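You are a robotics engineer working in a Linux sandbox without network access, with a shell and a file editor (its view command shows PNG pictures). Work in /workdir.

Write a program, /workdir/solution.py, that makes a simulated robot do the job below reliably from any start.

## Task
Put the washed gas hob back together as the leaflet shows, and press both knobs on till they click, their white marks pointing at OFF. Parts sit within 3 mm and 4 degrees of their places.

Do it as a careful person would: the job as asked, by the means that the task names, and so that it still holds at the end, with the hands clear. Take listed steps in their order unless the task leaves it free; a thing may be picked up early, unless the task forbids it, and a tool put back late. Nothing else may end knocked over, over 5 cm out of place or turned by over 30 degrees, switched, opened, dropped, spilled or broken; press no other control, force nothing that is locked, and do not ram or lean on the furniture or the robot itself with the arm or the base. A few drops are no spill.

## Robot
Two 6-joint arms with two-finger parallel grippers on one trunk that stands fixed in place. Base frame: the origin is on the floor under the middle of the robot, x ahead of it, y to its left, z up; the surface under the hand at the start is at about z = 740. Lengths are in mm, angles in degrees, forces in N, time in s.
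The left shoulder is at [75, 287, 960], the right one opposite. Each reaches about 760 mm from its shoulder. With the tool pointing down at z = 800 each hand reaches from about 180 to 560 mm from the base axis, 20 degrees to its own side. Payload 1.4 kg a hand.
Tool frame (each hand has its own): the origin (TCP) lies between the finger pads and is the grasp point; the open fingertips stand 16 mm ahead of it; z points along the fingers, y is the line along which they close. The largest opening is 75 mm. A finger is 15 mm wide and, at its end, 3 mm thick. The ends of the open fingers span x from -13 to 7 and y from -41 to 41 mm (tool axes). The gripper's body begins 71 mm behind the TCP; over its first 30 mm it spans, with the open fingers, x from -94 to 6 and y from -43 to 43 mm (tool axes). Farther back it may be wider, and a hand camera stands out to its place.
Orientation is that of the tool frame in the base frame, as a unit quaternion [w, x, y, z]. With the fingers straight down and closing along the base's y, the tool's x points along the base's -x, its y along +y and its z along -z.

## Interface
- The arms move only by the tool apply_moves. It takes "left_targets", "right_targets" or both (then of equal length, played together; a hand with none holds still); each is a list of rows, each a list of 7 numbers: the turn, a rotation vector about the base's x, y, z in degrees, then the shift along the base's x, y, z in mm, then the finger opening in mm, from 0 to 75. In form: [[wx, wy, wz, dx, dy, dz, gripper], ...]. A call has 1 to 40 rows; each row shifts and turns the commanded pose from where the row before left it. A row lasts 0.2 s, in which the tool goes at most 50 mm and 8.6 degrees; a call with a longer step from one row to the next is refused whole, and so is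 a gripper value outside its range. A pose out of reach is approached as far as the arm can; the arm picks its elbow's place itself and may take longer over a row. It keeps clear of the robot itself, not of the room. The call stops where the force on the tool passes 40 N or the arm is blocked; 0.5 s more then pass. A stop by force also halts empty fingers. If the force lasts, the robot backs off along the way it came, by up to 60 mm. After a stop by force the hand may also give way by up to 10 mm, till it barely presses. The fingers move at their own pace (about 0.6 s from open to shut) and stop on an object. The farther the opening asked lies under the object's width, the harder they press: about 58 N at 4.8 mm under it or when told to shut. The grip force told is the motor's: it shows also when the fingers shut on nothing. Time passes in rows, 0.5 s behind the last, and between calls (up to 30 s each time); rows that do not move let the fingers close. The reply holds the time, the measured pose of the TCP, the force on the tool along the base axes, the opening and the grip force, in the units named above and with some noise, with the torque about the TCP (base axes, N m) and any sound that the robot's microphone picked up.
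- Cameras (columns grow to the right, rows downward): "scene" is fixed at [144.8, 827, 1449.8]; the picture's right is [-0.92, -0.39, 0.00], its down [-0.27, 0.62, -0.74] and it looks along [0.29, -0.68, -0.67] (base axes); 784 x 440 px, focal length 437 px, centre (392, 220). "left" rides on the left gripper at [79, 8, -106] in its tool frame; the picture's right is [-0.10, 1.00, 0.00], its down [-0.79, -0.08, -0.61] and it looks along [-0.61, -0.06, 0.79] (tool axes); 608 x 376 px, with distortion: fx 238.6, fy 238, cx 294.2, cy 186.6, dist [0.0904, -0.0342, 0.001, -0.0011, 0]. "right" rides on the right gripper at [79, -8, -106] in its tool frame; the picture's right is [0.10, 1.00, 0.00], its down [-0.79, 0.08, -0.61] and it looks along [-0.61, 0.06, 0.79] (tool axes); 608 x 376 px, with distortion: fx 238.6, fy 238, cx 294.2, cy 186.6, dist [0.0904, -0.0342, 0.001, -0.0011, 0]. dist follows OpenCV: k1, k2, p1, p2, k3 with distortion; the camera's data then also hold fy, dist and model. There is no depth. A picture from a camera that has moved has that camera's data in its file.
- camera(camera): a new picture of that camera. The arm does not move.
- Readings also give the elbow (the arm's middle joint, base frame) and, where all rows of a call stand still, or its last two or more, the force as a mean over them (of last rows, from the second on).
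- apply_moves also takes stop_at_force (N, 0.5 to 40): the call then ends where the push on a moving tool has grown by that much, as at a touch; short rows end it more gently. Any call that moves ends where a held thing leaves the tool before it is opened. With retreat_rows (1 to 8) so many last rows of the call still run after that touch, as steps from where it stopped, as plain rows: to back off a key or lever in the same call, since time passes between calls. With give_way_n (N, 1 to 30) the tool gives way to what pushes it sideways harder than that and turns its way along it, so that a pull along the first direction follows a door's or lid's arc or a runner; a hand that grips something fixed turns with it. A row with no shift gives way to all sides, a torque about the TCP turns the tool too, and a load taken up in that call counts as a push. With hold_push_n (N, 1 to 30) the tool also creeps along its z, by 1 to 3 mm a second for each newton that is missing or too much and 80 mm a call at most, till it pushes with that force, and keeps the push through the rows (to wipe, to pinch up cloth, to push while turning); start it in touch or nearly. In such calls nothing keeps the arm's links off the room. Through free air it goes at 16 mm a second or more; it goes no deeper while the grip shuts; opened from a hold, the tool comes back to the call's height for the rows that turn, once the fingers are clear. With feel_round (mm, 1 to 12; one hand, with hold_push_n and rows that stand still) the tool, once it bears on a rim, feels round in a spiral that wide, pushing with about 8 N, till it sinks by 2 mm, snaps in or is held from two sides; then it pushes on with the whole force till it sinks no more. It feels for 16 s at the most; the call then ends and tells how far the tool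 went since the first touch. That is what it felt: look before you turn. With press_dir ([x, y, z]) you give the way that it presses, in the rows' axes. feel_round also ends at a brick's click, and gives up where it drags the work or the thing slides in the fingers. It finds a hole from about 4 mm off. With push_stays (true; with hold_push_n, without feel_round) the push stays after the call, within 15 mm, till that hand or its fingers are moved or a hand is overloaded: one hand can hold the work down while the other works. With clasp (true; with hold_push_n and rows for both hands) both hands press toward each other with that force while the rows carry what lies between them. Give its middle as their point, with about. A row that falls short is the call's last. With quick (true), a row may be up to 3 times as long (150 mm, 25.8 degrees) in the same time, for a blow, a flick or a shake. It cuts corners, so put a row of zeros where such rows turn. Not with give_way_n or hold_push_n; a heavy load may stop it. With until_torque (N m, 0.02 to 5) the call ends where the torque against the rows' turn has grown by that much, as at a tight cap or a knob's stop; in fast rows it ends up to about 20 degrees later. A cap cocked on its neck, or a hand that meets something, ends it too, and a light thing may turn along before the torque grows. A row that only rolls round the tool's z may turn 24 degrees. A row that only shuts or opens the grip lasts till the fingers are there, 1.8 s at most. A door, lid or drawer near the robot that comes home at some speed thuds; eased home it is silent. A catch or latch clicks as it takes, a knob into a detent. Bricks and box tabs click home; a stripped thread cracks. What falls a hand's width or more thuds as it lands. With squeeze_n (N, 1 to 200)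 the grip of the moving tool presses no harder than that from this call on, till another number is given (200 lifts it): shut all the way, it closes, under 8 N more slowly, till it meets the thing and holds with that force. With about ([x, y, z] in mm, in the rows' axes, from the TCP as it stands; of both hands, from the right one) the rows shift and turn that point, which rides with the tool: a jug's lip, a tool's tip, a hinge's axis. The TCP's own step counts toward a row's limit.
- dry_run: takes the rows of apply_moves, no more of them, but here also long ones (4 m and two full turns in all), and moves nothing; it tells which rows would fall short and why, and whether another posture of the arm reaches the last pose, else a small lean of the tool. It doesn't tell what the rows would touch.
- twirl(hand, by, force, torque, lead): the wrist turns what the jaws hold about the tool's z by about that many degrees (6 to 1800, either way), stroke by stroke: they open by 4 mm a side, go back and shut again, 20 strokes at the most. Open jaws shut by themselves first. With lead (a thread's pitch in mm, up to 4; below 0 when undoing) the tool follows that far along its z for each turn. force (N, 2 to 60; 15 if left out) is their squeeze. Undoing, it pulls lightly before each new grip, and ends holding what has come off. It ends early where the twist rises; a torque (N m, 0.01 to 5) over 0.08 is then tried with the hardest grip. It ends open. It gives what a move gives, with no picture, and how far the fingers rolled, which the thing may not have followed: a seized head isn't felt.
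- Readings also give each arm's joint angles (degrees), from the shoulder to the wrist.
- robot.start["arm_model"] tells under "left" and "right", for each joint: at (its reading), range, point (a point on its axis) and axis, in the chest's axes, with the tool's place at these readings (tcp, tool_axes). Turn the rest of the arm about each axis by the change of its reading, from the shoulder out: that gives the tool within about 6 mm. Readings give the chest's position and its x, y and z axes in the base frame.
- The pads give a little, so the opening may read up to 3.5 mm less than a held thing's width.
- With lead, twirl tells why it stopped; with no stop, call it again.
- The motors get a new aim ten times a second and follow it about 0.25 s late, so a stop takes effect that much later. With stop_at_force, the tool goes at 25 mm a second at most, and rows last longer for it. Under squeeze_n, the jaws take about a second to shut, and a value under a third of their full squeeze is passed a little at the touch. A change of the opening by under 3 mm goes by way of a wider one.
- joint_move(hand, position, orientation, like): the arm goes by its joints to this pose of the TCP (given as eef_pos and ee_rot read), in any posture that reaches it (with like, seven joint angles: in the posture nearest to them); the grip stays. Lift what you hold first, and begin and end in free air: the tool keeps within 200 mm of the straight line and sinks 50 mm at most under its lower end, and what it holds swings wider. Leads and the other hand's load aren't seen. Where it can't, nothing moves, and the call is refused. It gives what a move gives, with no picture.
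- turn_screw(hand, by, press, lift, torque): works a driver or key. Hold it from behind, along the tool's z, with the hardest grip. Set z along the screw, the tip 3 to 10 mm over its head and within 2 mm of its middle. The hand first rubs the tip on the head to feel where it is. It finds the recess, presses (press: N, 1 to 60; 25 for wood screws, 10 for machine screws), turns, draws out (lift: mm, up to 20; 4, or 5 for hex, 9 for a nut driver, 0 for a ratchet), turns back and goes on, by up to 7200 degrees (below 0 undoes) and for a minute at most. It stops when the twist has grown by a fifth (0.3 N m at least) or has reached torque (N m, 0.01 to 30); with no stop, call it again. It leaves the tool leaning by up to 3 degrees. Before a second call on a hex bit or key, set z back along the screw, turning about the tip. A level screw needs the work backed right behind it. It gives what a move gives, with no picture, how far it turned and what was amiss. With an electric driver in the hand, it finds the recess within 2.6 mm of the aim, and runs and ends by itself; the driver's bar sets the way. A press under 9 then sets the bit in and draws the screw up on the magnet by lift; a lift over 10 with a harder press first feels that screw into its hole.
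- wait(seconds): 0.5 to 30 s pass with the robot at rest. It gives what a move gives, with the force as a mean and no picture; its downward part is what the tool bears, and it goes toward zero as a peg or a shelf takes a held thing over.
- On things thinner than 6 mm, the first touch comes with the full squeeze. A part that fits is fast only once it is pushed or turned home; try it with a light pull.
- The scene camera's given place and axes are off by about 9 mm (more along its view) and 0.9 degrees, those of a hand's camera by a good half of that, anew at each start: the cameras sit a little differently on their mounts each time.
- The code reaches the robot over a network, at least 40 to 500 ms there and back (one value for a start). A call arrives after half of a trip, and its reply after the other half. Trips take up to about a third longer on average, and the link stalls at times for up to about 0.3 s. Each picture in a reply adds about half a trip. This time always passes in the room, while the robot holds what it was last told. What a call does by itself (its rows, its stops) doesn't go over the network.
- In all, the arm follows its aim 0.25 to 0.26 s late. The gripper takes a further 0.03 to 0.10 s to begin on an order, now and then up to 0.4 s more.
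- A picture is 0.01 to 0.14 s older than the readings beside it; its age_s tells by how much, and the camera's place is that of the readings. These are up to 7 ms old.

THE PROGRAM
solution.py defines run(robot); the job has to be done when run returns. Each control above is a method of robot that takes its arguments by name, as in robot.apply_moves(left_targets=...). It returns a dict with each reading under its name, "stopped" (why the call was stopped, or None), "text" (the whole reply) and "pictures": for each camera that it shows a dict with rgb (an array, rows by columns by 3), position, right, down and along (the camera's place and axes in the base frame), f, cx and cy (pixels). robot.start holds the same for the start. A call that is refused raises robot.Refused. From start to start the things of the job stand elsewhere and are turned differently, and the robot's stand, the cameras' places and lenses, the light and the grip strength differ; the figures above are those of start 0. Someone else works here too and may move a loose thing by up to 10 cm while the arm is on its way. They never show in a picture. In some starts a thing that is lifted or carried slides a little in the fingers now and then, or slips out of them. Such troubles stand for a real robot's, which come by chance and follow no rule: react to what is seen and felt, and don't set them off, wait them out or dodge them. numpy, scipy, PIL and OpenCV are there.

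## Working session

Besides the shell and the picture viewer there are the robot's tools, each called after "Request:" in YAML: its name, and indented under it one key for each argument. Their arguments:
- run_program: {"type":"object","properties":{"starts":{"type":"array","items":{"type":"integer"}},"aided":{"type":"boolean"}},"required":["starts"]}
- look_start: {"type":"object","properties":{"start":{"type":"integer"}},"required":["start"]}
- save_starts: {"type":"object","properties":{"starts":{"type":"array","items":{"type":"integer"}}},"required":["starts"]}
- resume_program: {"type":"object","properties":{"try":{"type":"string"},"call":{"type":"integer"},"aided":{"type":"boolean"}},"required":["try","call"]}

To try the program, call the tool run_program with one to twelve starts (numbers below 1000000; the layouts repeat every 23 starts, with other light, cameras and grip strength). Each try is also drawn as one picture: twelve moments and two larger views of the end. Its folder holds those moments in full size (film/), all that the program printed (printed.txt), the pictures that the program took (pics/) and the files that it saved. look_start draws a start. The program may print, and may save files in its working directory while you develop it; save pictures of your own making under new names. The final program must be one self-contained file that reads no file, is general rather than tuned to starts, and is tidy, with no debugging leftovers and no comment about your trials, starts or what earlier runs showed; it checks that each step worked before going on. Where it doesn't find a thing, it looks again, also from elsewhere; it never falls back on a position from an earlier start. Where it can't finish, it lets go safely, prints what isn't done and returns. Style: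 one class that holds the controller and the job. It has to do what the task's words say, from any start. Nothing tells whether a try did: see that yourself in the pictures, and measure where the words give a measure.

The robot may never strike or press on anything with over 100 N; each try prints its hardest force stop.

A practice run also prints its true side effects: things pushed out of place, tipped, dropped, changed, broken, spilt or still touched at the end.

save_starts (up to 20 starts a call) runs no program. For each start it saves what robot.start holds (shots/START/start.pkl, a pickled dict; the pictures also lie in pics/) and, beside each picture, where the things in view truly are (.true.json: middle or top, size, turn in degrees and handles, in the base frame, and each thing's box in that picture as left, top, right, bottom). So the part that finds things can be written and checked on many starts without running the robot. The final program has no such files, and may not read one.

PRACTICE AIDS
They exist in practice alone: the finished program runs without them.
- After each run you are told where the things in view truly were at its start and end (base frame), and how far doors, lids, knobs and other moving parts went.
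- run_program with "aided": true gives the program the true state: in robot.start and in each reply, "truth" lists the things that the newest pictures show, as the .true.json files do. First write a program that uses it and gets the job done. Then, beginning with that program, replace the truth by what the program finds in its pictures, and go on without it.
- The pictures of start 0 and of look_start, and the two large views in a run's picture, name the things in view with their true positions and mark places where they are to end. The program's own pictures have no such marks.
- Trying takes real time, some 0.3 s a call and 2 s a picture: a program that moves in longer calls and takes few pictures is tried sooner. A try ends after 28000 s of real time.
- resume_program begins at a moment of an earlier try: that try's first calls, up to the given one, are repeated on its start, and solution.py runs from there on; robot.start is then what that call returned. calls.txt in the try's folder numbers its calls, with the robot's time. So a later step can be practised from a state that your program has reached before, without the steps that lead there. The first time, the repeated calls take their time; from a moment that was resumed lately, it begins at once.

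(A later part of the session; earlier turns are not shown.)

```bash
cd /workdir/dev; cat geo.py models.py
```

```text
from functools import lru_cache
from types import SimpleNamespace

import cv2
import numpy as np
from scipy.spatial import ConvexHull, cKDTree
from scipy.spatial.transform import Rotation

# ---------------------------------------------------------------- poses (4 x 4 matrices, mm)


def unit(v):
    return v / np.maximum(np.linalg.norm(v, axis=-1, keepdims=True), 1e-12)


def rot(vector):
    """Rotation matrix of a rotation vector in radians."""
    return cv2.Rodrigues(np.asarray(vector, float))[0]


def rotvec(matrix):
    return Rotation.from_matrix(matrix).as_rotvec()


def pose(at=(0, 0, 0), turn=None, yaw=0.0):
    out = np.eye(4)
    out[:3, :3] = rot([0, 0, np.radians(yaw)]) if turn is None else turn
    out[:3, 3] = at
    return out


def inv(p):
    return pose(-p[:3, :3].T @ p[:3, 3], p[:3, :3].T)


def apply(p, points):
    return np.asarray(points, float) @ p[:3, :3].T + p[:3, 3]


def lifted(p, height):
    return pose((0, 0, height)) @ p


def nudged(p, step):
    """The pose shifted by step[:3] and turned by step[3:], both in its own axes."""
    return p @ pose(step[:3], rot(step[3:6]))


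def offset(a, b):
    """The step that nudges pose a to pose b."""
    d = inv(a) @ b
    return np.r_[d[:3, 3], rotvec(d[:3, :3])]


def yaw_of(p):
    return np.degrees(np.arctan2(p[1, 0] - p[0, 1], p[0, 0] + p[1, 1]))


def lean_of(p):
    return np.degrees(np.arccos(np.clip(p[2, 2], -1, 1)))


def wrap(angle, period=360.0):
    return (angle + period / 2) % period - period / 2


def jacobian(place_of, x):
    """How the pose place_of(x) is nudged by each element of x."""
    place = place_of(x)
    return np.array([offset(place, place_of(x + step)) for step in np.eye(len(x)) * 1e-5]).T * 1e5


def spread(mm, degrees):
    """Information matrix of a pose with these standard deviations along and about its axes."""
    return np.diag(1 / np.r_[np.ones(3) * mm, np.radians(np.ones(3) * degrees)] ** 2)


# ---------------------------------------------------------------- solid models

BLACK, GLOSS, BRASS, METAL, PLATE, WHITE, HAND, NOTHING = range(8)
SHADE = np.array([0, 1, 1, 2, 2, 3, 0, 2])      # the surfaces ranked by brightness


def lathe(tone, profile, at=(0, 0), faint=()):
    """A turned body of one tone, or one a stretch. The (r, z) profile runs counter-clockwise; faint corners show no edge."""
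    return SimpleNamespace(tone=tone, profile=np.array(profile, float), at=np.array(at, float), faint=faint)


def hull(tone, corners, pitch=3.0):
    """A convex body around these corners."""
    return SimpleNamespace(tone=tone, corners=np.array(corners, float), pitch=pitch)


def box(tone, xs, ys, zs, yaw=0.0, pitch=3.0):
    return hull(tone, apply(pose(yaw=yaw), [(x, y, z) for x in xs for y in ys for z in zs]), pitch)


def solid(*bodies):
    """Joins bodies to a model: faces to cast rays on, and points with tangents along its edges."""
    cones, planes, points, tangents = [], [], [], []
    for body in bodies:
        if hasattr(body, "profile"):
            for i, (r, z) in enumerate(body.profile):
                if r > 0 and i not in body.faint:
                    a = np.linspace(0, 2 * np.pi, int(16 + 1.5 * r + .01), endpoint=False) + .1
                    points.append(np.c_[body.at[0] + r * np.cos(a), body.at[1] + r * np.sin(a), z + 0 * a])
                    tangents.append(np.c_[-np.sin(a), np.cos(a), 0 * a])
            tones = np.broadcast_to(body.tone, len(body.profile) - 1)
            cones += [[*body.at, *a, *b, tone] for a, b, tone in zip(body.profile, body.profile[1:], tones)]
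            continue
        shell = ConvexHull(body.corners)
        planes.append((np.unique(shell.equations.round(6), axis=0), body.tone))
        edges = {tuple(sorted(set(shell.simplices[i]) & set(shell.simplices[j])))
                 for i, near in enumerate(shell.neighbors) for j in near
                 if shell.equations[i, :3] @ shell.equations[j, :3] < .999}
        for a, b in (body.corners[list(e)] for e in sorted(edges)):
            count = int(np.linalg.norm(b - a) / body.pitch + .51)
            points.append(a + (b - a) * (np.arange(count)[:, None] + .5) / max(count, 1))
            tangents.append(np.tile(unit(b - a), (count, 1)))
    points = np.vstack(points)
    centre = (points.min(0) + points.max(0)) / 2
    return SimpleNamespace(cones=np.array(cones).reshape(-1, 7), planes=planes, points=points, centre=centre,
                           tangents=np.vstack(tangents), radius=np.linalg.norm(points - centre, axis=1).max() + 3)


def edges_of(model, eye):
    """Points and tangents of the model's edges and of its outlines as seen from eye."""
    points, tangents = [model.points], [model.tangents]
    for x, y, r0, z0, r1, z1, _ in model.cones[model.cones[:, 5] - model.cones[:, 3] > 2.2]:
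        cosine = (r0 + (r1 - r0) * (eye[2] - z0) / (z1 - z0)) / np.hypot(eye[0] - x, eye[1] - y)
        if abs(cosine) < 1:
            count = int((z1 - z0) / 1.5 + .01)
            share = (np.arange(count)[:, None] + .5) / count
            for a in np.arctan2(eye[1] - y, eye[0] - x) + np.arccos(cosine) * np.array([-1, 1]):
                low = np.array([x + r0 * np.cos(a), y + r0 * np.sin(a), z0])
                high = np.array([x + r1 * np.cos(a), y + r1 * np.sin(a), z1])
                points.append(low + share * (high - low))
                tangents.append(np.tile(unit(high - low), (count, 1)))
    return np.vstack(points), np.vstack(tangents)


def cast(model, eye, rays):
    """For each ray from eye: how many ray lengths away it meets the model, and the tone there."""
    depth, tone = np.full(len(rays), np.inf), np.full(len(rays), NOTHING)
    near = np.linalg.norm(np.cross(unit(rays), model.centre - eye), axis=1) < model.radius
    if not near.any():
        return depth, tone
    rays, hits, tones = rays[near], [], []
    with np.errstate(divide="ignore", invalid="ignore"):
        if len(model.cones):
            x, y, r0, z0, r1, z1, cone_tones = model.cones.T
            dx, dy, dz = rays.T[:, :, None]
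            ex, ey, ez = eye[0] - x, eye[1] - y, eye[2] - z0
            flat = z1 == z0
            slope = (r1 - r0) / np.where(flat, 1, z1 - z0)
            r = r0 + slope * ez
            a, b = dx * dx + dy * dy - (slope * dz) ** 2, dx * ex + dy * ey - slope * dz * r
            root = np.sqrt(b * b - a * (ex * ex + ey * ey - r * r))
            t = np.where(flat, -ez / dz, (-b - np.sign(z1 - z0) * root) / a)
            share = np.where(flat, (np.hypot(ex + t * dx, ey + t * dy) - r0) / (r1 - r0), (ez + t * dz) / (z1 - z0))
            hits.append(np.where((t > 0) & (share >= 0) & (share <= 1), t, np.inf))
            tones += list(cone_tones)
        for planes, plane_tone in model.planes:
            rate = rays @ planes[:, :3].T
            t = -(planes[:, :3] @ eye + planes[:, 3]) / rate
            enter, leave = np.where(rate < 0, t, -np.inf).max(1), np.where(rate >= 0, t, np.inf).min(1)
            hits.append(np.where((enter < leave) & (enter > 0), enter, np.inf)[:, None])
            tones.append(plane_tone)
    hits = np.hstack(hits)
    depth[near] = hits.min(1)
    tone[near] = np.where(np.isfinite(depth[near]), np.array(tones, int)[hits.argmin(1)], NOTHING)
    return depth, tone


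def cast_all(things, xy):
    """Depth and tone at these image-plane points; things are (model, pose in the camera) pairs."""
    rays = np.c_[xy, np.ones(len(xy))]
    depth, tone = np.full(len(xy), np.inf), np.full(len(xy), NOTHING)
    for model, place in things:
        d, t = cast(model, inv(place)[:3, 3], rays @ place[:3, :3])
        tone, depth = np.where(d < depth, t, tone), np.minimum(d, depth)
    return depth, tone


# ---------------------------------------------------------------- fitting models to pictures


def camera_pose(picture):
    u, _, vt = np.linalg.svd(np.array([picture["right"], picture["down"], picture["along"]]).T)
    return pose(picture["position"], u @ vt)


def develop(picture):
    """A picture made ready for measuring: a grey plane, one in which even gleaming brass is dark, and the lens."""
    rgb = cv2.GaussianBlur(np.asarray(picture["rgb"], np.float32), (0, 0), .6)
    light = np.maximum(np.percentile(rgb[:len(rgb) // 2], 75, axis=(0, 1)), .6 * np.percentile(rgb, 90, axis=(0, 1)))
    rgb *= 140 / np.maximum(light, 20).astype(np.float32)
    return SimpleNamespace(rgb=rgb, grey=rgb @ np.float32([.3, .5, .2]), blue=rgb @ np.float32([-.6, -.15, 1]),
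                           f=np.array([picture["f"], picture.get("fy", picture["f"])]),
                           centre=np.array([picture["cx"], picture["cy"]]), dist=picture.get("dist", np.zeros(5)))


def pixels(view, xy):
    """Pixel places of image-plane points (x / z, y / z)."""
    k1, k2, p1, p2, k3 = view.dist
    x, y = xy[..., 0], xy[..., 1]
    r2 = np.minimum(x * x + y * y, 2.6)
    scale = 1 + r2 * (k1 + r2 * (k2 + r2 * k3))
    bent = np.stack([x * scale + 2 * p1 * x * y + p2 * (r2 + 2 * x * x),
                     y * scale + 2 * p2 * x * y + p1 * (r2 + 2 * y * y)], -1)
    return bent * view.f + view.centre


def unbend(view, uv):
    """Image-plane points of pixel places."""
    xy = (uv - view.centre) / view.f
    for _ in range(8):
        xy = xy + .9 * (uv - pixels(view, xy)) / view.f
    return xy


def in_frame(view, uv, margin=3):
    return ((uv > margin) & (uv < np.array(view.grey.shape[::-1]) - 1 - margin)).all(-1)


def sample(plane, uv):
    return cv2.remap(plane, uv.astype(np.float32), None, cv2.INTER_LINEAR, borderMode=cv2.BORDER_REPLICATE)


def flatten(place, points, tangents):
    """Image-plane places and normals of edge points, and their depths."""
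    p, t = apply(place, points), tangents @ place[:3, :3].T
    xy = p[:, :2] / np.maximum(p[:, 2:], 1)
    along = unit(t[:, :2] - xy * t[:, 2:])
    return xy, np.c_[-along[:, 1], along[:, 0]], p[:, 2]


def visible_edges(view, model, place, others, clearance=3.0):
    """The model's edge points that the camera sees, with the sense of the contrast expected across them."""
    points, tangents = edges_of(model, inv(place)[:3, 3])
    xy, normals, z = flatten(place, points, tangents)
    index = np.flatnonzero((z > 20) & in_frame(view, pixels(view, xy)))
    xy, normals, z = xy[index], normals[index] / view.f[0], z[index]
    sides = np.vstack([xy - .7 * normals, xy + .7 * normals])
    depth, tone = (a.reshape(2, -1) for a in cast_all([(model, place), *others], sides))
    own = cast_all([(model, place)], np.vstack([xy, sides]))[0].reshape(3, -1)
    wide = np.vstack([xy - clearance * normals, xy + clearance * normals])
    cover = cast_all(others, wide)[0].reshape(2, -1)
    sense = np.sign(SHADE[tone[1]] - SHADE[tone[0]])
    keep = (own[0] > z - .8) & (np.abs(own[1:] - z).min(0) < 4 + z / 40) & (cover.min(0) > z - 2)
    keep &= (depth.max(0) > z - 4) & (SHADE[tone].max(0) > 0)
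    index = index[keep]
    return SimpleNamespace(index=index, points=points[index], tangents=tangents[index], sense=sense[keep],
                           brass=((tone == BRASS).any(0) & (SHADE[tone].min(0) > 0))[keep],
                           sure=np.where((sense == 0) | (SHADE[tone].max(0) < 2), .3, 1)[keep])


def share_in_sight(view, model, place, others):
    """The share of the model's edges in the picture that these other things leave in sight."""
    left, whole = (len(visible_edges(view, model, place, things).points) for things in (others, ()))
    return left / max(whole, 1)


def edge_profiles(view, edges, place, reach):
    """The contrast in the expected sense along each edge point's normal, at half-pixel steps."""
    xy, normals, _ = flatten(place, edges.points, edges.tangents)
    steps = np.arange(-2 * reach - 2, 2 * reach + 3) / 2
    uv = pixels(view, xy[:, None] + normals[:, None] * steps[:, None] / view.f[0])
    values = np.where(edges.brass[:, None], sample(view.blue, uv), sample(view.grey, uv))
    slope = (values[:, 2:] - values[:, :-2]) * in_frame(view, uv[:, 1:-1], 0)
    return xy, normals, steps[1:-1], np.where(edges.sense[:, None] == 0, np.abs(slope), slope * edges.sense[:, None])


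def match_edges(view, edges, place, reach):
    """Where each edge lies in the picture (image plane), its normal, and the weight of that find."""
    xy, normals, steps, slope = edge_profiles(view, edges, place, reach)
    left, mid, right = slope[:, :-2], slope[:, 1:-1], slope[:, 2:]
    merit = np.where((mid >= left) & (mid > right) & (mid > 2.5), np.sqrt(np.abs(mid)), 0)
    merit *= np.exp(-.5 * (steps[1:-1] / (.7 * reach)) ** 2)
    best = np.arange(len(xy)), merit.argmax(1)
    bend = np.minimum(left[best] - 2 * mid[best] + right[best], -1e-6)
    shift = steps[1:-1][best[1]] + np.clip(.25 * (left[best] - right[best]) / bend, -.5, .5)
    weight = (merit[best] > 0) * np.clip(mid[best] / 14, 0, 1) * np.where(edges.sense == 0, .6, 1)
    return xy + normals * shift[:, None] / view.f[0], normals, weight


def edge_errors(view, place, points, found, normals):
    """Pixel distances from model points to their finds, and their rates with a nudge of the pose."""
    p = apply(place, points)
    xy = p[:, :2] / p[:, 2:]
    rate = np.c_[normals, -(normals * xy).sum(1)] * view.f[0] / p[:, 2:] @ place[:3, :3]
    return ((found - xy) * normals).sum(1) * view.f[0], np.c_[rate, np.cross(points, rate)]


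def fit(view, model, place, prior, others=(), reaches=(8, 5, 3, 2, 2), start=None):
    """Fits the model's pose in the camera to the picture's edges, held to `place` by the information `prior`.

    Gives the pose, the information that the picture adds, and the share and count of edge points that agree.
    """
    now = place if start is None else start
    failed = SimpleNamespace(place=now, info=np.zeros((6, 6)), share=0.0, count=0, seen=0)
    for reach in reaches:
        edges = visible_edges(view, model, now, others)
        if len(edges.points) < 8:
            return failed
        found, normals, weight = match_edges(view, edges, now, reach)
        swell = 0.0     # blur moves every dark-to-light edge a little toward one side
        for scale in np.array([.6, .4, .3, .25]) * reach:
            error, rate = edge_errors(view, now, edges.points, found, normals)
            error, rate = error - swell * edges.sense, np.c_[rate, edges.sense]
            w = weight / (1 + (error / scale) ** 2) ** 2 * .25 / scale ** 2
            info = rate.T @ (rate * w[:, None])
            info[6, 6] += 25
            pull = rate.T @ (w * error) + np.r_[prior @ offset(now, place), -25 * swell]
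            step = np.linalg.solve(info + np.pad(prior, (0, 1)), pull)
            now, swell = nudged(now, step), swell + step[6]
    agree = (np.abs(error) < 1) & (weight > .15)
    return SimpleNamespace(place=now, info=info[:6, :6] - np.outer(info[6, :6], info[6, :6]) / info[6, 6],
                           share=np.average(agree, weights=edges.sure), count=agree.sum(), seen=len(agree))


def slopes(view, others, brass):
    """The picture's brightness slopes, cut to a length under 1, and zero where these known things are in sight."""
    smooth = cv2.GaussianBlur(view.blue if brass else view.grey, (0, 0), 1.0)
    slope = np.dstack([cv2.Sobel(smooth, cv2.CV_32F, 1, 0), cv2.Sobel(smooth, cv2.CV_32F, 0, 1)]) / 8
    slope /= np.sqrt((slope ** 2).sum(2, keepdims=True) + 2.0 ** 2)
    return cv2.copyMakeBorder((slope * uncovered(view, others)[..., None])[1:-1, 1:-1], 1, 1, 1, 1, cv2.BORDER_CONSTANT)


def uncovered(view, things):
    """A mask of the pixels in which none of these things is in sight."""
    rows, columns = view.grey.shape
    uv = np.stack(np.meshgrid(np.arange(1.5, columns, 4), np.arange(1.5, rows, 4)), -1)
    free = np.isinf(cast_all(things, unbend(view, uv.reshape(-1, 2)))[0]).reshape(uv.shape[:2])
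    return cv2.erode(cv2.resize(np.uint8(free), (columns, rows), interpolation=cv2.INTER_NEAREST), np.ones((5, 5)))


def scan(view, slope, model, place, span):
    """Slides the model over the plane it stands on. Gives how well it matches at best (up to 1), and that pose."""
    edges = visible_edges(view, model, place, ())
    if len(edges.points) < 16:
        return 0.0, place
    some = np.linspace(0, len(edges.points) - 1, 56).astype(int)
    normals, sense = flatten(place, edges.points[some], edges.tangents[some])[1], edges.sense[some]
    steps = np.arange(-span, span, np.linalg.norm(place[:3, 3]) / 110)
    shifts = np.stack(np.meshgrid(steps, steps), -1).reshape(-1, 2)
    p = np.float32(apply(place, edges.points[some]) + (shifts @ place[:3, :2].T)[:, None])
    found = sample(slope, pixels(view, p[..., :2] / np.maximum(p[..., 2:], 1)))
    across = found[..., 0] * normals[:, 0] + found[..., 1] * normals[:, 1]
    along = found[..., 1] * normals[:, 0] - found[..., 0] * normals[:, 1]
    score = np.average(across * np.where(sense == 0, across, np.abs(across) * sense) - along ** 2, 1, edges.sure[some])
    return score.max(), place @ pose((*shifts[score.argmax()], 0))


def dark_spots(view, others):
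    """Image-plane places of the most marked small spots that are darker than all around them."""
    light, depths = np.log(view.grey + 10), []
    for radius in (4, 6, 9, 13, 18):
        circle = cv2.circle(np.zeros((2 * radius + 1,) * 2, np.uint8), (radius, radius), radius, 1)
        depths.append(cv2.erode(cv2.GaussianBlur(light, (0, 0), 1), circle) - cv2.GaussianBlur(light, (0, 0), radius / 4))
    depth = cv2.GaussianBlur(np.max(depths, axis=0), (0, 0), 1) * uncovered(view, others)
    rows, columns = np.nonzero((depth == cv2.dilate(depth, np.ones((11, 11)))) & (depth > .15))
    return unbend(view, np.c_[columns, rows][np.argsort(-depth[rows, columns])[:40]])
from geo import *
# ---------------------------------------------------------------- the hob and its parts

TABLE, PLATE_HEIGHT = 740.0, 51.0
HOB_HALF = np.array([190.0, 122.5])

# The hob's frame: the origin in the middle of its plate, x to the right and y to the back, as in the leaflet.
BURNERS = [(-93.0, 36.0), (93.0, 36.0)]
SPINDLES = [(-93.0, -86.0), (93.0, -86.0)]
SOCKETS = np.array([(x + 66 * i, y + 66 * j) for x, y in BURNERS for i, j in ((1, 1), (-1, 1), (-1, -1), (1, -1))])
HOB = solid(box(PLATE, (-187, 187), (-120, 120), (-39, 0), pitch=9),
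            *[lathe(METAL, [(24, 0), (24, 17.5), (22.5, 19), (bore + 1, 19), (bore, 18), (bore, 0)], at, (2, 3, 5))
              for at, bore in zip(BURNERS, (16.2, 11.55))],
            *[lathe(BLACK, [(9.3, 0), (9.3, 6.4), (5.1, 6.4), (5.1, 0)], at) for at in SOCKETS],
            *[lathe([METAL, METAL, BRASS, BRASS], [(12.4, 0), (11, 7), (3, 7), (3, 21.7), (0, 21.7)], at)
              for at in SPINDLES])

RING = solid(lathe([BLACK, BLACK, GLOSS, BLACK, GLOSS, BLACK],
                   [(25.1, 0), (51.7, 0), (56, 16), (52.8, 16), (48.9, 3), (25.1, 3), (25.1, 0)], faint=(6,)))
BEZEL = solid(lathe(METAL, [(13, 0), (20, 0), (19, 9), (13, 9), (13, 0)], faint=(0,)))
KNOB = solid(lathe(BLACK, [(0, 0), (16.85, 0), (15.7, 17.35), (0, 17.35)]),
             hull(BLACK, [(i * x, j * y, z) for i in (1, -1) for j in (1, -1) for x, y, z in (
                 (5.35, 13.7, 17.35), (4.15, 14.9, 17.35), (5.35, 13.7, 28.6), (4.15, 14.9, 28.6), (4.15, 13.7, 29.8))], 1.5),
             box(WHITE, (-2.15, 2.15), (1.9, 13.65), (29.25, 30), pitch=1.2))
SUPPORT = solid(*[body for yaw in range(0, 360, 90) for body in (
    box(BLACK, (-69.6, 69.6), (62.3, 69.6), (25.4, 33.6), yaw, pitch=4),
    box(BLACK, (-3, 3), (34.6, 69.3), (35.3, 49.5), yaw),
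    lathe(BLACK, [(0, 0), (2.5, 0), (3.9, 2), (3.9, 25.4)], apply(pose(yaw=yaw), (66, 66, 0))[:2], faint=(3,)))])


def crown(radius, spigot, bore):
    return solid(lathe(BRASS, [(bore, 0), (spigot, 0), (spigot, 8.2), (radius, 8.2), (radius, 19), (bore, 19), (bore, 0)],
                       faint=(0, 2)))


def cap(radius, spigot):
    return solid(lathe(BLACK, [(0, 0), (spigot, 0), (spigot, 7.1), (radius, 7.1), (radius, 14.8), (.6 * radius, 15.8),
                               (0, 16.5)], faint=(2, 5)))


def kind(name, model, weight, seats, level, engage, width, tip, grips=((0, 0, 0),), period=0):
    """One kind of part, with its weight in newtons.

    seats, level: where its underside belongs, in the hob's frame.
    engage: how far above that it first meets its seat.
    width, tip, grips: its width between the fingers, how high the fingertips stand over its underside,
        and the spots where it can be gripped (ahead and to the left of its middle, as the hand faces; the hand's roll).
    period: the turn after which it looks the same; 0 for a round part.
    """
    return SimpleNamespace(name=name, model=model, weight=weight, seats=[pose((*at, level)) for at in seats],
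                           engage=engage, width=width, tip=tip, grips=grips, period=period, height=model.points[:, 2].max(),
                           radius=np.hypot(*model.points[:, :2].T).max(), brass="crown" in name,
                           opening=min(width + (22 if width > 10 else 16), 75))


KINDS = [
    kind("drip ring", RING, 0.6, BURNERS, 0, 19, 3.5, 5.5, grips=((0, 51.4, -15), (0, -51.4, 15))),
    kind("large burner crown", crown(29, 15.2, 12.7), 1.0, BURNERS[:1], 11, 8, 58, 7),
    kind("small burner crown", crown(22, 10.5, 8.4), 0.6, BURNERS[1:], 11, 8, 44, 9.7),
    kind("large burner cap", cap(29.3, 12), 1.2, BURNERS[:1], 23, 7, 59, 7.8),
    kind("small burner cap", cap(22.3, 7.6), 0.6, BURNERS[1:], 23, 7, 45, 7.8),
    kind("pan support", SUPPORT, 2.4, BURNERS, 0, 6.5, 6, 32, grips=((-47, 0, 0),), period=90),
    kind("knob bezel", BEZEL, 0.2, SPINDLES, 0, 7, 40, 1.5),
    kind("hob knob", KNOB, 0.3, SPINDLES, 9, 13, 33, 5, period=360),
]


def hob_guesses(view, camera, others):
    """Poses of the hob in the camera that would explain eight dark spots as its sockets."""
    spots = dark_spots(view, others)
    rays = np.c_[spots, np.ones(len(spots))] @ camera[:3, :3].T
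    flat = (rays[:, 0] + 1j * rays[:, 1]) * (camera[2, 3] - TABLE - PLATE_HEIGHT) / np.maximum(-rays[:, 2], .05)
    sockets, matches = SOCKETS @ [1, 1j], {}
    for i, j in np.argwhere(np.abs(np.abs(flat[:, None] - flat) - 135) < 35):
        for k in range(4):
            laid = flat[i] + (sockets - sockets[k]) * (flat[j] - flat[i]) / (sockets[(k + 1) % 4] - sockets[k])
            gaps = np.abs(laid[:, None] - flat)
            nearest = tuple(np.where(gaps.min(1) < 20, gaps.argmin(1), -1))
            matches[nearest] = max(np.maximum(1 - (gaps.min(1) / 25) ** 2, 0).sum(), matches.get(nearest, 0))
    guesses = []
    for nearest in map(np.array, sorted(matches, key=matches.get, reverse=True)[:4]):
        if (nearest >= 0).sum() >= 4:
            points = np.c_[SOCKETS, np.full(8, 4.0)][nearest >= 0]
            _, turn, at = cv2.solvePnP(points, spots[nearest[nearest >= 0]], np.eye(3), None, flags=cv2.SOLVEPNP_SQPNP)
            guess = pose(at.ravel(), rot(turn.ravel()))
            guesses += [guess, guess @ pose((0, 2 * BURNERS[0][1], 0), yaw=180)]
    return guesses


def colour_fits(view, kind, place, others):
    """Whether the picture shows this kind's colour where the part would be."""
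    if kind.model is SUPPORT:
        return True
    steps = np.linspace(-1.5, 1.5, 21) * kind.radius
    p = apply(place, [(x, y, kind.height / 2) for x in steps for y in steps])
    xy = p[:, :2] / np.maximum(p[:, 2:], 1)
    xy = xy[in_frame(view, pixels(view, xy))]
    own, other = cast_all([(kind.model, place)], xy)[0], cast_all(others, xy)[0]
    if (own < other).sum() < 5 or np.isinf(own).sum() < 5:
        return False
    rgb = sample(view.rgb, pixels(view, xy)[None])[0]
    red, green, blue = np.median(rgb[own < other], axis=0) / np.percentile(rgb[np.isinf(own)], 70, axis=0)
    if kind.model is BEZEL and green < .4 or kind.model is KNOB and green > .55:
        return False
    return kind.brass == (red - blue > .16 * (red + blue) + .03)
```

```bash
cd /workdir/dev; cat arm.py; sed -n 1,330p job.py
```

```text
from geo import *
# ---------------------------------------------------------------- the arms

DOWN = np.diag([-1.0, 1.0, -1.0])
SHOULDER_OFFSET, UPPER_ARM, FOREARM, FOREARM_CRANK, WRIST = 20.0, 264.0, 252.2, np.radians(13.76), 74.0
WRIST_TO_TCP = np.array([44.0, 0.0, 167.0])
# The elbow is kept well bent, since a stretched arm is unsteady and falls short of its readings.
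JOINT_LOW, JOINT_HIGH = np.radians([[-100, -30, 31, -88, -88, -118], [100, 118, 168, 88, 88, 118]])


def facing(azimuth, tilt):
    """The tool's axes: pointing down, then tilted forward and swung to the azimuth."""
    return rot([0, 0, np.radians(azimuth)]) @ rot([0, -np.radians(tilt), 0]) @ DOWN


def forward(shoulder, q):
    """The tool's pose at joint angles q (swing, shoulder, elbow, pitch, roll, twist)."""
    bends = np.array([q[1], q[1] + q[2] - FOREARM_CRANK, q[1] + q[2] + q[3]])
    links = np.array([UPPER_ARM, FOREARM, WRIST])
    swing = rot([0, 0, q[0]])
    axes = swing @ rot([0, bends[2] - np.pi, 0]) @ rot([q[4], 0, 0]) @ rot([0, 0, q[5]]) @ DOWN
    wrist = swing @ [SHOULDER_OFFSET + links @ np.sin(bends), 0, links @ np.cos(bends)]
    return pose(shoulder + wrist + axes @ WRIST_TO_TCP, axes)


def inverse(shoulder, tool):
    """The joint angles for a pose of the tool; beyond reach, the elbow's falls under its range."""
    x, y, z = tool[:3, 3] - tool[:3, :3] @ WRIST_TO_TCP - shoulder
    swing = np.arctan2(y, x)
    m = rot([0, 0, -swing]) @ tool[:3, :3] @ DOWN
    pitch = np.pi + np.arctan2(m[0, 2], m[2, 2])
    out, up = np.hypot(x, y) - SHOULDER_OFFSET - WRIST * np.sin(pitch), z - WRIST * np.cos(pitch)
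    cosine = (out * out + up * up - UPPER_ARM ** 2 - FOREARM ** 2) / (2 * UPPER_ARM * FOREARM)
    bend = np.arccos(np.clip(cosine, -1, 1))
    lift = np.arctan2(out, up) - np.arctan2(FOREARM * np.sin(bend), UPPER_ARM + FOREARM * np.cos(bend))
    elbow = bend + FOREARM_CRANK - max(cosine - 1, 0)
    return np.array([swing, lift, elbow, pitch - lift - elbow, -np.arcsin(m[1, 2]), np.arctan2(m[1, 0], m[1, 1])])


# An arm's calibration: what lies between its readings and the truth, with the values and spreads expected.
OFFSETS, SAG, PLAY, BASE, MOUNT, LOCAL, LENGTH = (*[slice(6 * i, 6 * i + 6) for i in range(6)], 36)
EXPECTED = np.r_[np.zeros(12), np.radians([-.15, 0, 0, 0, -.07, 0]), np.zeros(18), -2.0]
DOUBT = np.r_[np.radians([1, 1, 1, 3.5, 3.5, 3.5]), np.radians([0, .3, .3, .5, .3, 0]), np.radians([.08, .03, .03, .08, .08, .1]),
              30, 30, 10, np.radians([1, 1, 6]), 3.5, 3.5, 8, np.radians([.5, .5, .5]),
              .5, .5, .5, np.radians([.12, .12, .12]), 3.0]
SURPRISE = np.r_[np.zeros(18), 3, 3, 0, np.radians([0, 0, .7]), np.zeros(6), 3, 3, 3, np.radians([.4, .4, .4]), 0]
PLAY_WIDTH = np.radians(.15)
STIFFNESS = np.array([80, 80, 80, 10, 10, 10]) * 1000.0      # N mm for each radian that a joint is off its aim


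def levers(q):
    """A measure of the arm's own weight on each joint."""
    upper, fore, hand = np.sin([q[1], q[1] + q[2] - FOREARM_CRANK, q[1] + q[2] + q[3]])
    return np.array([0, upper + fore + .4 * hand, fore + .4 * hand, hand, np.sin(q[4]), 0])


def friction_lag(q):
    """By how much each moving joint trails its aim."""
    return np.radians([.24, .17 + .33 * levers(q)[1], .33, .47, .43, .38])


def yielding(q, point):
    """How far the joints give way for each newton that pulls this point of the tool down."""
    return -(forward(0, q)[2, :3] @ jacobian(lambda angles: forward(0, angles) @ pose(point), q)[:3]) / STIFFNESS


def droop(q, play, x):
    """By how much the true joint angles lie above their readings."""
    return x[OFFSETS] + x[SAG] * levers(q) + x[PLAY] * play


def true_tool(arm, q, x):
    """The tool's true pose at the joint readings q, by the calibration x."""
    tool = forward(0, q + droop(q, arm.play, x)) @ pose((0, 0, x[LENGTH]))
    return nudged(pose(arm.shoulder), x[BASE]) @ nudged(tool, x[LOCAL])


def joints_for(arm, tool):
    """The joint readings at which the tool truly has this pose."""
    x = arm.calibration
    tool = inv(nudged(pose(arm.shoulder), x[BASE])) @ tool @ inv(nudged(pose((0, 0, x[LENGTH])), x[LOCAL]))
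    q = inverse(0, tool)
    return q - droop(q - x[OFFSETS], arm.play, x)


def rates_of(arm, frame):
    """How a frame that rides on the tool shifts and turns with each joint, along and about the world's axes."""
    axes = (true_tool(arm, arm.q, arm.calibration) @ frame)[:3, :3]
    return np.kron(np.eye(2), axes) @ jacobian(lambda q: true_tool(arm, q, arm.calibration) @ frame, arm.q)


def room_in_joints(q):
    """Degrees from the nearest joint limit."""
    return np.degrees(np.minimum(q - JOINT_LOW, JOINT_HIGH - q).min(-1))


FINGERTIP, PAD = 16.4, np.array([-1.0, 0.0, 10.0])
HAND_BODY = solid(box(HAND, (-94, 7), (-66, 66), (-102, -57), pitch=80))
BODY_FRONT, BODY_SIDE, BODY_TOP = 162, 450, 863         # the plate that carries the arms
BODY = solid(box(HAND, (-100, BODY_FRONT + 5), (-BODY_SIDE, BODY_SIDE), (820, BODY_TOP + 2), pitch=500))


@lru_cache(maxsize=200)
def fingers(opening):
    tip = [(6, 0, 16.4), (6, 2.6, 16.4), (-6.1, 0, 15.4), (6, 7.4, -10.8), (6, 0, -10.8), (-20, 1, -2)]
    root = [(-6.1, 0, 15.4), (6, 7.4, -10.8), (6, 0, -10.8), (6, 22.4, -46.4), (6, 24.2, -59), (6, 3, -59),
            (-48.5, 1.5, -23), (-66, 3, -38), (-66, 3, -59)]
    return solid(*[hull(HAND, [(x, side * (y + opening / 2), z) for x, y, z in corners])
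                   for side in (1, -1) for corners in (tip, root)])


def hand_balls(arm, opening):
    """Balls (x, y, z, radius) that stand for the hand; the first twelve make the ends of the fingers."""
    finger = [(5, 1.5, 15, 1.5), (-6, 1.5, 15, 1.5), (4, 3, 3, 2.5), (-17, 2, 6, 2), (2, 4, -10, 4), (-27, 2, -3, 2),
              (0, 8, -24, 7), (-3, 12, -42, 10), (-38, 3, -13, 3), (-48, 3, -23, 3), (-64, 4, -40, 4)]
    body = [(x, y, z, 12) for x in (-84, -44, -4) for y in (-54, -18, 18, 54) for z in (-70, -95)]
    return np.array([(x, side * (y + opening / 2), z, r) for x, y, z, r in finger for side in (1, -1)] + body
                    + [(*arm.mount[:3, 3] + [9, 0, -13], 22), (40, 0, -110, 16), (-44, 0, -130, 42), (-44, 0, -175, 42)])


def wrist_ball(q):
    """The ball, in the tool's frame, that stands for the motor ahead of the wrist."""
    return [*(rot([0, 0, -q[5]]) @ [60, 0, 0] @ DOWN - WRIST_TO_TCP), 48]


def grasp_pose(kind, at, azimuth, tilt, grip):
    """The tool's pose for gripping a part whose underside is at this point."""
    axes, t = facing(0, tilt), np.radians(tilt)
    spot = pose(at, yaw=azimuth) @ pose((*grip[:2], kind.tip), rot([np.radians(grip[2]), 0, 0]))
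    return spot @ pose((-(axes @ PAD)[0], 0, FINGERTIP * np.cos(t) + 6 * abs(np.sin(t))), axes)
from arm import *
from models import *
# ---------------------------------------------------------------- the controller and the job

BEARINGS = np.arange(0, 360, 10)
TILTS = (-26, -19, -12, -5, 3, 11, 20, 27, 34, 40, 45, 50, 55, 60)
FREE_SIGHT = unit(np.array([0, -.36, 1]))       # a line of sight that the fingers leave free
LYING_FLAT, LYING_ANYHOW = spread((5, 5, 1.5), (.7, .7, 8)), spread((5, 5, 3), (6, 6, 8))
STILL = np.radians([.04, .06, .08, .08, .1, .25])       # joint steps too small to bother with
RUN_UP = np.radians(.9)         # a joint sticks and jumps over shorter ways than this
MOST_BIAS = np.radians([.6, 1.2, 1.5, 1.8, 1, 1])
SHOULDER = np.eye(6)[1]
RELAY_COST = 4.0
MOUNT_GUESSES = [(x, y, z) for x, y in ((0, 0), (6, 0), (-6, 0), (0, 6), (0, -6)) for z in range(-24, 25, 8)]

# What each arm looks at first: a point (outward, away, up from the hob's middle), distance, swing and tilt.
SURVEY = [(20, 0, 0, 270, -25, 25), (70, -20, 0, 230, 25, 35), (40, -40, 0, 260, 0, 10),
          (110, -200, -50, 310, 0, 5), (340, -180, -50, 310, 0, 5), (330, 50, -50, 310, -15, 15)]


class HobAssembly:
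    """Puts the hob together. A step that goes wrong raises RuntimeError, and its part is tried anew."""

    def __init__(self, robot):
        self.robot = robot
        self.arms = [self.new_arm("left", 1), self.new_arm("right", -1)]
        self.hob = None         # the hob's pose; all other poses are measured against it
        self.front = None       # the same, turned so that its y points away from the robot
        self.wall = -BODY_SIDE - 10     # the wall on the right is no nearer than the robot's plate and the parts allow
        self.parts = []
        self.spots = []         # places on the table where a part has lain
        self.lost_at = None     # where a part was last known to be before it went missing
        self.tried = []         # grasps already tried on the part in work
        self.clicked = False    # whether the last thing heard of a knob was that it took hold

    def new_arm(self, name, side):
        arm = SimpleNamespace(name=name, side=side, shoulder=np.array([60.0, 300 * side, 960]), opening=75, load=None,
                              calibration=EXPECTED.copy(), doubt=np.diag(DOUBT ** 2), sightings=0, finger_sightings=0,
                              play=np.zeros(6), bias=np.radians([0, -.14, 0, -.07, 0, 0]), parked=False)
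        arm.q = self.joints_in(self.robot.start, arm)
        arm.command = forward(0, arm.q)
        arm.width = self.robot.start[name + "_gripper_width"]
        arm.last_look = forward(arm.shoulder, arm.q)
        arm.mount = inv(arm.last_look) @ camera_pose(self.robot.start["pictures"][name])
        return arm

    # ------------------------------------------------------------ moving

    @staticmethod
    def joints_in(reply, arm):
        """The arm's joint angles in a reply, sharpened by the finer reading of the tool's position."""
        a = reply[arm.name + "_joint angles"]
        q = np.radians([-arm.side * a[0], a[1], a[3], a[4], arm.side * (a[5] - 90), arm.side * a[6]])
        miss = apply(inv(forward(arm.shoulder, q)), reply[arm.name + "_eef_pos"])
        return q + np.linalg.pinv(jacobian(lambda angles: forward(0, angles), q)[:3], .1) @ miss

    @staticmethod
    def note_joints(arm, q):
        arm.play, arm.q = np.clip(arm.play + (q - arm.q) / PLAY_WIDTH, -1, 1), q

    def tool(self, arm):
        return true_tool(arm, arm.q, arm.calibration)

    def send(self, arm, aims):
        """Leads the arm's command through these joint angles, a row each, in steps as the robot will round them."""
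        rows = []
        for aim in aims:
            goal = forward(0, aim)
            turn, shift = np.degrees(rotvec(goal[:3, :3] @ arm.command[:3, :3].T)), (goal - arm.command)[:3, 3]
            pieces = int(max(np.linalg.norm(turn) / 8, np.linalg.norm(shift) / 45)) + 1
            turn, shift = (turn / pieces).round(2), (shift / pieces).round(1)
            arm.command = pose(arm.command[:3, 3] + pieces * shift, rot(np.radians(pieces * turn)) @ arm.command[:3, :3])
            rows += [[*turn.tolist(), *shift.tolist(), float(arm.opening)]] * pieces
        for first in range(0, len(rows), 40):
            reply = self.listen(self.robot.apply_moves(**{arm.name + "_targets": rows[first:first + 40]}))
            self.note_joints(arm, self.joints_in(reply, arm))
            arm.width, arm.parked = reply[arm.name + "_gripper_width"], False
            trouble = reply["stopped"] or next((key for key in reply if "hand out of reach" in key), None)
            if trouble:
                arm.command = forward(0, arm.q)
                raise RuntimeError(f"the {arm.name} arm was stopped: {trouble}")
        return reply

    def listen(self, reply):
        sounds = str(reply.get("heard"))
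        if "snap" in sounds or "pop" in sounds:
            self.clicked = sounds.rfind("snap") > sounds.rfind("pop")
        return reply

    def relax(self, arm):
        """Aims the joints at where they are, so that the hand presses on nothing."""
        self.send(arm, [arm.q + arm.bias] * 2)

    def set_fingers(self, arm, opening):
        arm.opening = opening
        self.send(arm, [inverse(0, arm.command)] * 2)

    @staticmethod
    def bearing(arm, q):
        """The aim that holds the joints at these angles, with the load that the hand bears."""
        return q + arm.bias - (0 if arm.load is None else arm.load.kind.weight * yielding(q, arm.grip[:3, 3]))

    def drive(self, arm, waypoints, pace=24, free=True):
        """Moves by the joints through the waypoints, each aimed ahead by its friction, its play and its bias.

        In free air, what a joint misses at the end corrects its bias.
        """
        aims = []
        for goal in waypoints:
            sense = np.sign(goal - arm.q) * (np.abs(goal - arm.q) > STILL)
            step = np.abs(sense) * (goal - arm.q - arm.calibration[PLAY] * (sense - arm.play))
            way = [forward(0, arm.q + share * step) for share in np.linspace(0, 1, 7)]
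            count = int(6 * max(max(np.linalg.norm(d[:3]) / pace, np.linalg.norm(d[3:]) / np.radians(pace / 5.5))
                                for d in map(offset, way, way[1:]))) + 1 + 2 * sense.any()
            first, last = (self.bearing(arm, q) + sense * friction_lag(q) for q in (arm.q, arm.q + step))
            aims += [first + (last - first) * (1 - np.cos(np.pi * k / count)) / 2 for k in range(1, count + 1)]
            self.note_joints(arm, arm.q + step)
        end = arm.q
        self.send(arm, aims + aims[-1:])
        if free and np.linalg.norm((forward(0, end) - forward(0, arm.q))[:3, 3]) > 28:
            self.relax(arm)
            raise RuntimeError(f"the {arm.name} hand is held up on its way")
        if free:
            arm.bias = np.clip(arm.bias + .4 * (end - arm.q) * (np.abs(step) > RUN_UP / 2), -MOST_BIAS, MOST_BIAS)

    def trim(self, arm, frame, shift, turn=None):
        """Shifts a frame on the tool a little sideways, and turns it, by the wrist, which moves more finely than the arm."""
        rates, step = rates_of(arm, frame), np.zeros(6)
        if turn is None:
            step[3:5] = np.linalg.solve(rates[:2, 3:5], shift)
        else:
            step[3:] = np.linalg.solve(rates[[0, 1, 5], 3:], [*shift, np.radians(turn)])
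        step *= np.abs(step) > STILL
        run_up = np.sign(step) * np.maximum(np.abs(step), RUN_UP)
        self.drive(arm, [arm.q + step - run_up, arm.q + step], pace=8)

    def rise(self, arm, height):
        self.drive(arm, [self.reachable(arm, lifted(self.tool(arm), height))], pace=8)

    def reachable(self, arm, tool):
        """Joint angles for this pose, or for one drawn back toward the shoulder as far as the arm needs."""
        back = unit((arm.shoulder - tool[:3, 3]) * [1, 1, 0])
        for distance in range(0, 400, 4):
            q = joints_for(arm, pose(back * distance) @ tool)
            if q[2] > JOINT_LOW[2] + np.radians(6):
                break
        return np.clip(q, JOINT_LOW + np.radians(3), JOINT_HIGH - np.radians(3))

    def travel(self, arm, goal):
        """Goes up, across and down to a pose, no higher than needed to keep clear of everything."""
        for other in self.arms:
            if other is not arm and not other.parked and self.hob is not None:
                self.park(other)
        self.cross(arm, goal)

    def cross(self, arm, goal):
        start, ways = self.tool(arm), []
        for height in np.arange(min(start[2, 3], goal[2, 3]), max(start[2, 3], goal[2, 3], 1000) + 1, 12):
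            a, b = (self.reachable(arm, lifted(p, max(height - p[2, 3], 0))) for p in (start, goal))
            tools = [true_tool(arm, a + share * (b - a), arm.calibration) for share in np.linspace(0, 1, 25)]
            ways.append((self.clearance(arm, tools, max(arm.width, arm.opening)).min(), a, b))
            if ways[-1][0] > 28:
                break
        _, a, b = max(ways, key=lambda way: way[0])
        self.drive(arm, [a, b, self.reachable(arm, goal)], pace=24 if arm.load is None else 18)

    def park(self, arm):
        middle = 0 if self.hob is None else self.hob[1, 3] / 2
        self.cross(arm, pose((220, max(middle + 380 * arm.side, self.wall + 110), 1020), facing(20 * arm.side, 15)))
        arm.parked = True

    def clearance(self, arm, tools, opening, gripped=None):
        """For each pose of the tool, the gap between the hand with its load and all else but the part to be gripped."""
        tools, balls = np.array(tools), hand_balls(arm, opening)
        if self.hob is None:
            return np.full(len(tools), np.inf)
        if arm.load is not None:
            points = apply(arm.grip, arm.load.kind.model.points[::5])
            balls = np.vstack([balls, np.c_[points, np.zeros(len(points))]])
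        q = np.array([joints_for(arm, tool) for tool in tools])
        balls = np.tile(np.vstack([balls, np.zeros(4)]), (len(q), 1, 1))
        balls[:, -1] = [wrist_ball(angles) for angles in q]
        p, own = (np.einsum("nij,nkj->nki", t[:, :3, :3], balls[..., :3]) + t[:, None, :3, 3]
                  for t in (tools, np.array([forward(arm.shoulder, angles) for angles in q])))
        x, y, z = np.moveaxis(apply(inv(self.front), p), -1, 0)
        if gripped is not None:
            z[:, :12] += 14     # fingertips are meant to come close to what the part lies on
        things = [apply(self.hob, HOB.points[HOB.points[:, 2] > 8])]
        things += [apply(part.place, part.kind.model.points) for part in self.parts
                   if part is not gripped and part is not arm.load]
        hob = np.linalg.norm(np.maximum([np.abs(x) - HOB_HALF[0], np.abs(y) - HOB_HALF[1], z], 0), axis=0)
        body = np.linalg.norm(np.maximum([own[..., 0] - BODY_FRONT, own[..., 2] - BODY_TOP], 0), axis=0)
        leaflet = np.maximum(.87 * (HOB_HALF[1] - y) + .5 * (z + PLATE_HEIGHT), np.abs(x) - 270)
        gaps = np.min([z + PLATE_HEIGHT, hob, body, leaflet, p[..., 1] - self.wall, 660 - np.abs(x),
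                       cKDTree(np.vstack(things)).query(p, distance_upper_bound=80)[0]], axis=0)
        return (gaps - balls[..., 3]).min(1)

    def strain(self, arm, tools, point, opening, gripped=None):
        """What speaks against each of these poses: joints near their limits, things near the hand, the point out of sight."""
        q = np.array([joints_for(arm, lifted(tool, 15)) for tool in tools])
        room, gap = room_in_joints(q), np.zeros(len(q))
        if (room > 8).any():
            gap[room > 8] = self.clearance(arm, np.array(tools)[room > 8], opening, gripped)
        x, _, z, _ = (np.array(tools) @ arm.mount[:, 3] + [0, 0, 30, 0]).T
        sight = x + (point[0] - 30 - x) * np.maximum(z - BODY_TOP, 0) / np.maximum(z - point[2], 1)
        cost = (np.maximum([(30 - room) / 12, (16 - gap) / 6, (BODY_FRONT + 10 - sight) / 6], 0) ** 2).sum(0)
        cost += 20 * (gap < 1) + ((q[:, [0, 4, 5]] / [1.5, .8, 1.5]) ** 2).sum(1)
        return np.where((room > 8) & (gap > -3), cost, np.inf)

    # ------------------------------------------------------------ seeing

    def look(self, arm):
        """Takes a picture with the hand's camera and calibrates the arm on what it shows of the hob."""
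        picture = self.listen(self.robot.camera(camera=arm.name))["pictures"][arm.name]
        view, tool = develop(picture), camera_pose(picture) @ inv(arm.mount)
        view.arm, view.q = arm, inverse(arm.shoulder, tool)
        moved = offset(arm.last_look, tool)
        fade = np.ones(len(DOUBT))
        fade[LOCAL] = .85 * np.exp(-np.linalg.norm(moved[:3]) / 80 - np.linalg.norm(moved[3:]) / .3)
        arm.calibration, arm.last_look = arm.calibration * fade, tool
        arm.doubt = arm.doubt * np.outer(fade, fade) + np.diag(DOUBT ** 2 * (1 - fade ** 2))
        self.place_camera(view)
        if arm.finger_sightings < 5 and arm.width > 70:
            self.calibrate_on_fingers(view)
        self.calibrate_on_hob(view)
        return view

    @staticmethod
    def camera_at(view, x):
        return true_tool(view.arm, view.q, x) @ nudged(view.arm.mount, x[MOUNT])

    def place_camera(self, view):
        arm = view.arm
        view.camera, view.tool = self.camera_at(view, arm.calibration), inv(nudged(arm.mount, arm.calibration[MOUNT]))
        view.robot = [(fingers(round(arm.width * 2) / 2), view.tool), (HAND_BODY, view.tool), (BODY, inv(view.camera))]

    def scenery(self, view, but=None, hob=True):
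        """The known things in a picture, with their poses in the camera."""
        arm, things = view.arm, list(view.robot)
        if hob:
            things.append((HOB, inv(view.camera) @ self.hob))
        for part in self.parts:
            if part is not but:
                things.append((part.kind.model, view.tool @ arm.grip if part is arm.load else inv(view.camera) @ part.place))
        return things

    @staticmethod
    def expectation(arm, place_of):
        """A pose that depends on the calibration, and the information matrix of that forecast."""
        rates = jacobian(place_of, arm.calibration)
        return place_of(arm.calibration), np.linalg.inv(rates @ arm.doubt @ rates.T)

    def learn(self, view, place_of, found, trust=1.0):
        """A Kalman update of the arm's calibration by a pose found in the picture."""
        arm, x, info = view.arm, view.arm.calibration, found.info * trust
        for _ in range(2):
            rates = jacobian(place_of, x)
            spreads = rates @ arm.doubt @ rates.T
            miss = offset(place_of(x), found.place) + rates @ (x - arm.calibration)
            x = arm.calibration + arm.doubt @ rates.T @ np.linalg.solve(spreads, miss)
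        doubt = arm.doubt - arm.doubt @ rates.T @ np.linalg.solve(np.eye(6) + info @ spreads, info) @ rates @ arm.doubt
        arm.calibration, arm.doubt = x, (doubt + doubt.T) / 2
        self.place_camera(view)

    def calibrate_on_fingers(self, view):
        def tool_in_camera(x):
            return inv(nudged(view.arm.mount, x[MOUNT]))
        arm, model = view.arm, view.robot[0][0]
        place, prior = self.expectation(arm, tool_in_camera)
        if not arm.finger_sightings:
            tries = [inv(arm.mount @ pose(shift)) for shift in MOUNT_GUESSES]
            tries = [fit(view, model, place, prior, [(HAND_BODY, start)], (16, 10, 6, 4, 3, 2), start) for start in tries]
            view.tool = max(tries, key=lambda found: found.share).place
        found = fit(view, model, place, prior, [(HAND_BODY, view.tool)], (6, 4, 3, 2), view.tool)
        if found.share > .6:
            self.learn(view, tool_in_camera, found, trust=.3)
            arm.finger_sightings += 1
        self.place_camera(view)

    def calibrate_on_hob(self, view):
        def hob_in_camera(x):
            return inv(self.camera_at(view, x)) @ self.hob
        arm, others = view.arm, self.scenery(view, hob=False)
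        if self.hob is None and not self.discover_hob(view):
            return
        place, prior = self.expectation(arm, hob_in_camera)
        found = fit(view, HOB, place, prior, others, (4, 3, 2, 2) if arm.sightings > 5 else (9, 6, 4, 3, 2, 2))
        if found.share < .8 and arm.sightings < 6:
            tries = [fit(view, HOB, place, prior, others, start=guess) for guess in hob_guesses(view, view.camera, others)
                     if np.linalg.norm(offset(place, guess)[3:]) < .5]
            found = max([found, *tries], key=lambda f: f.share * min(f.count, 150))
        elif found.share < .65 and found.seen > 90:
            doubt, arm.doubt = arm.doubt, arm.doubt + np.diag(SURPRISE ** 2)
            wider = fit(view, HOB, *self.expectation(arm, hob_in_camera), others, (12, 8, 5, 3, 2, 2))
            found, arm.doubt = (wider, arm.doubt) if wider.share > max(found.share + .2, .7) else (found, doubt)
        view.hob = found
        if (found.share > .55 and found.count > 25) if arm.sightings > 3 else (found.share > .77 and found.count > 200):
            self.learn(view, hob_in_camera, found)
            arm.sightings += 1

    def discover_hob(self, view):
        tries = [fit(view, HOB, guess, spread(20, 6), view.robot) for guess in hob_guesses(view, view.camera, view.robot)]
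        tries = [found for found in tries if found.share > .77 and found.count > 200]
        if tries:
            seen = view.camera @ max(tries, key=lambda found: found.share).place
            self.hob = pose((*seen[:2, 3], TABLE + PLATE_HEIGHT), yaw=yaw_of(seen))
            self.front = self.hob @ pose(yaw=0 if self.hob[0, 1] > 0 else 180)
        return bool(tries)

    def look_at(self, arm, point, distance=300, swing=0, tilt=12):
        """Takes a picture of a point from a pose that suits the arm, swung round the point by about so many degrees."""
        outward = np.degrees(np.arctan2(*(point - arm.shoulder)[1::-1]))
        choices = np.array([(a, t) for a in range(-50, 51, 10) for t in range(-16, 57, 8)])
        tools = [pose(point, facing(outward + a, t)) @ pose(-apply(arm.mount, FREE_SIGHT * distance)) for a, t in choices]
        costs = self.strain(arm, tools, point, 120) / 3 + (((choices - [swing, tilt]) / [14, 10]) ** 2).sum(1)
        if np.isinf(costs.min()):
            return None
        arm.opening = 75
        self.travel(arm, tools[costs.argmin()])
        return self.look(arm)

    def survey(self):
        """Lets each arm find the hob and learn its own errors on it from several sides, and then finds the parts."""
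        for arm in self.arms:
            self.park(arm)
        views = []
        for arm in self.arms:
            self.sight_hob(arm)
            for i, (x, y, z, distance, swing, tilt) in enumerate(SURVEY):
                view = self.look_at(arm, apply(self.front, (x * -arm.side, y, z)), distance, swing * arm.side, tilt)
```

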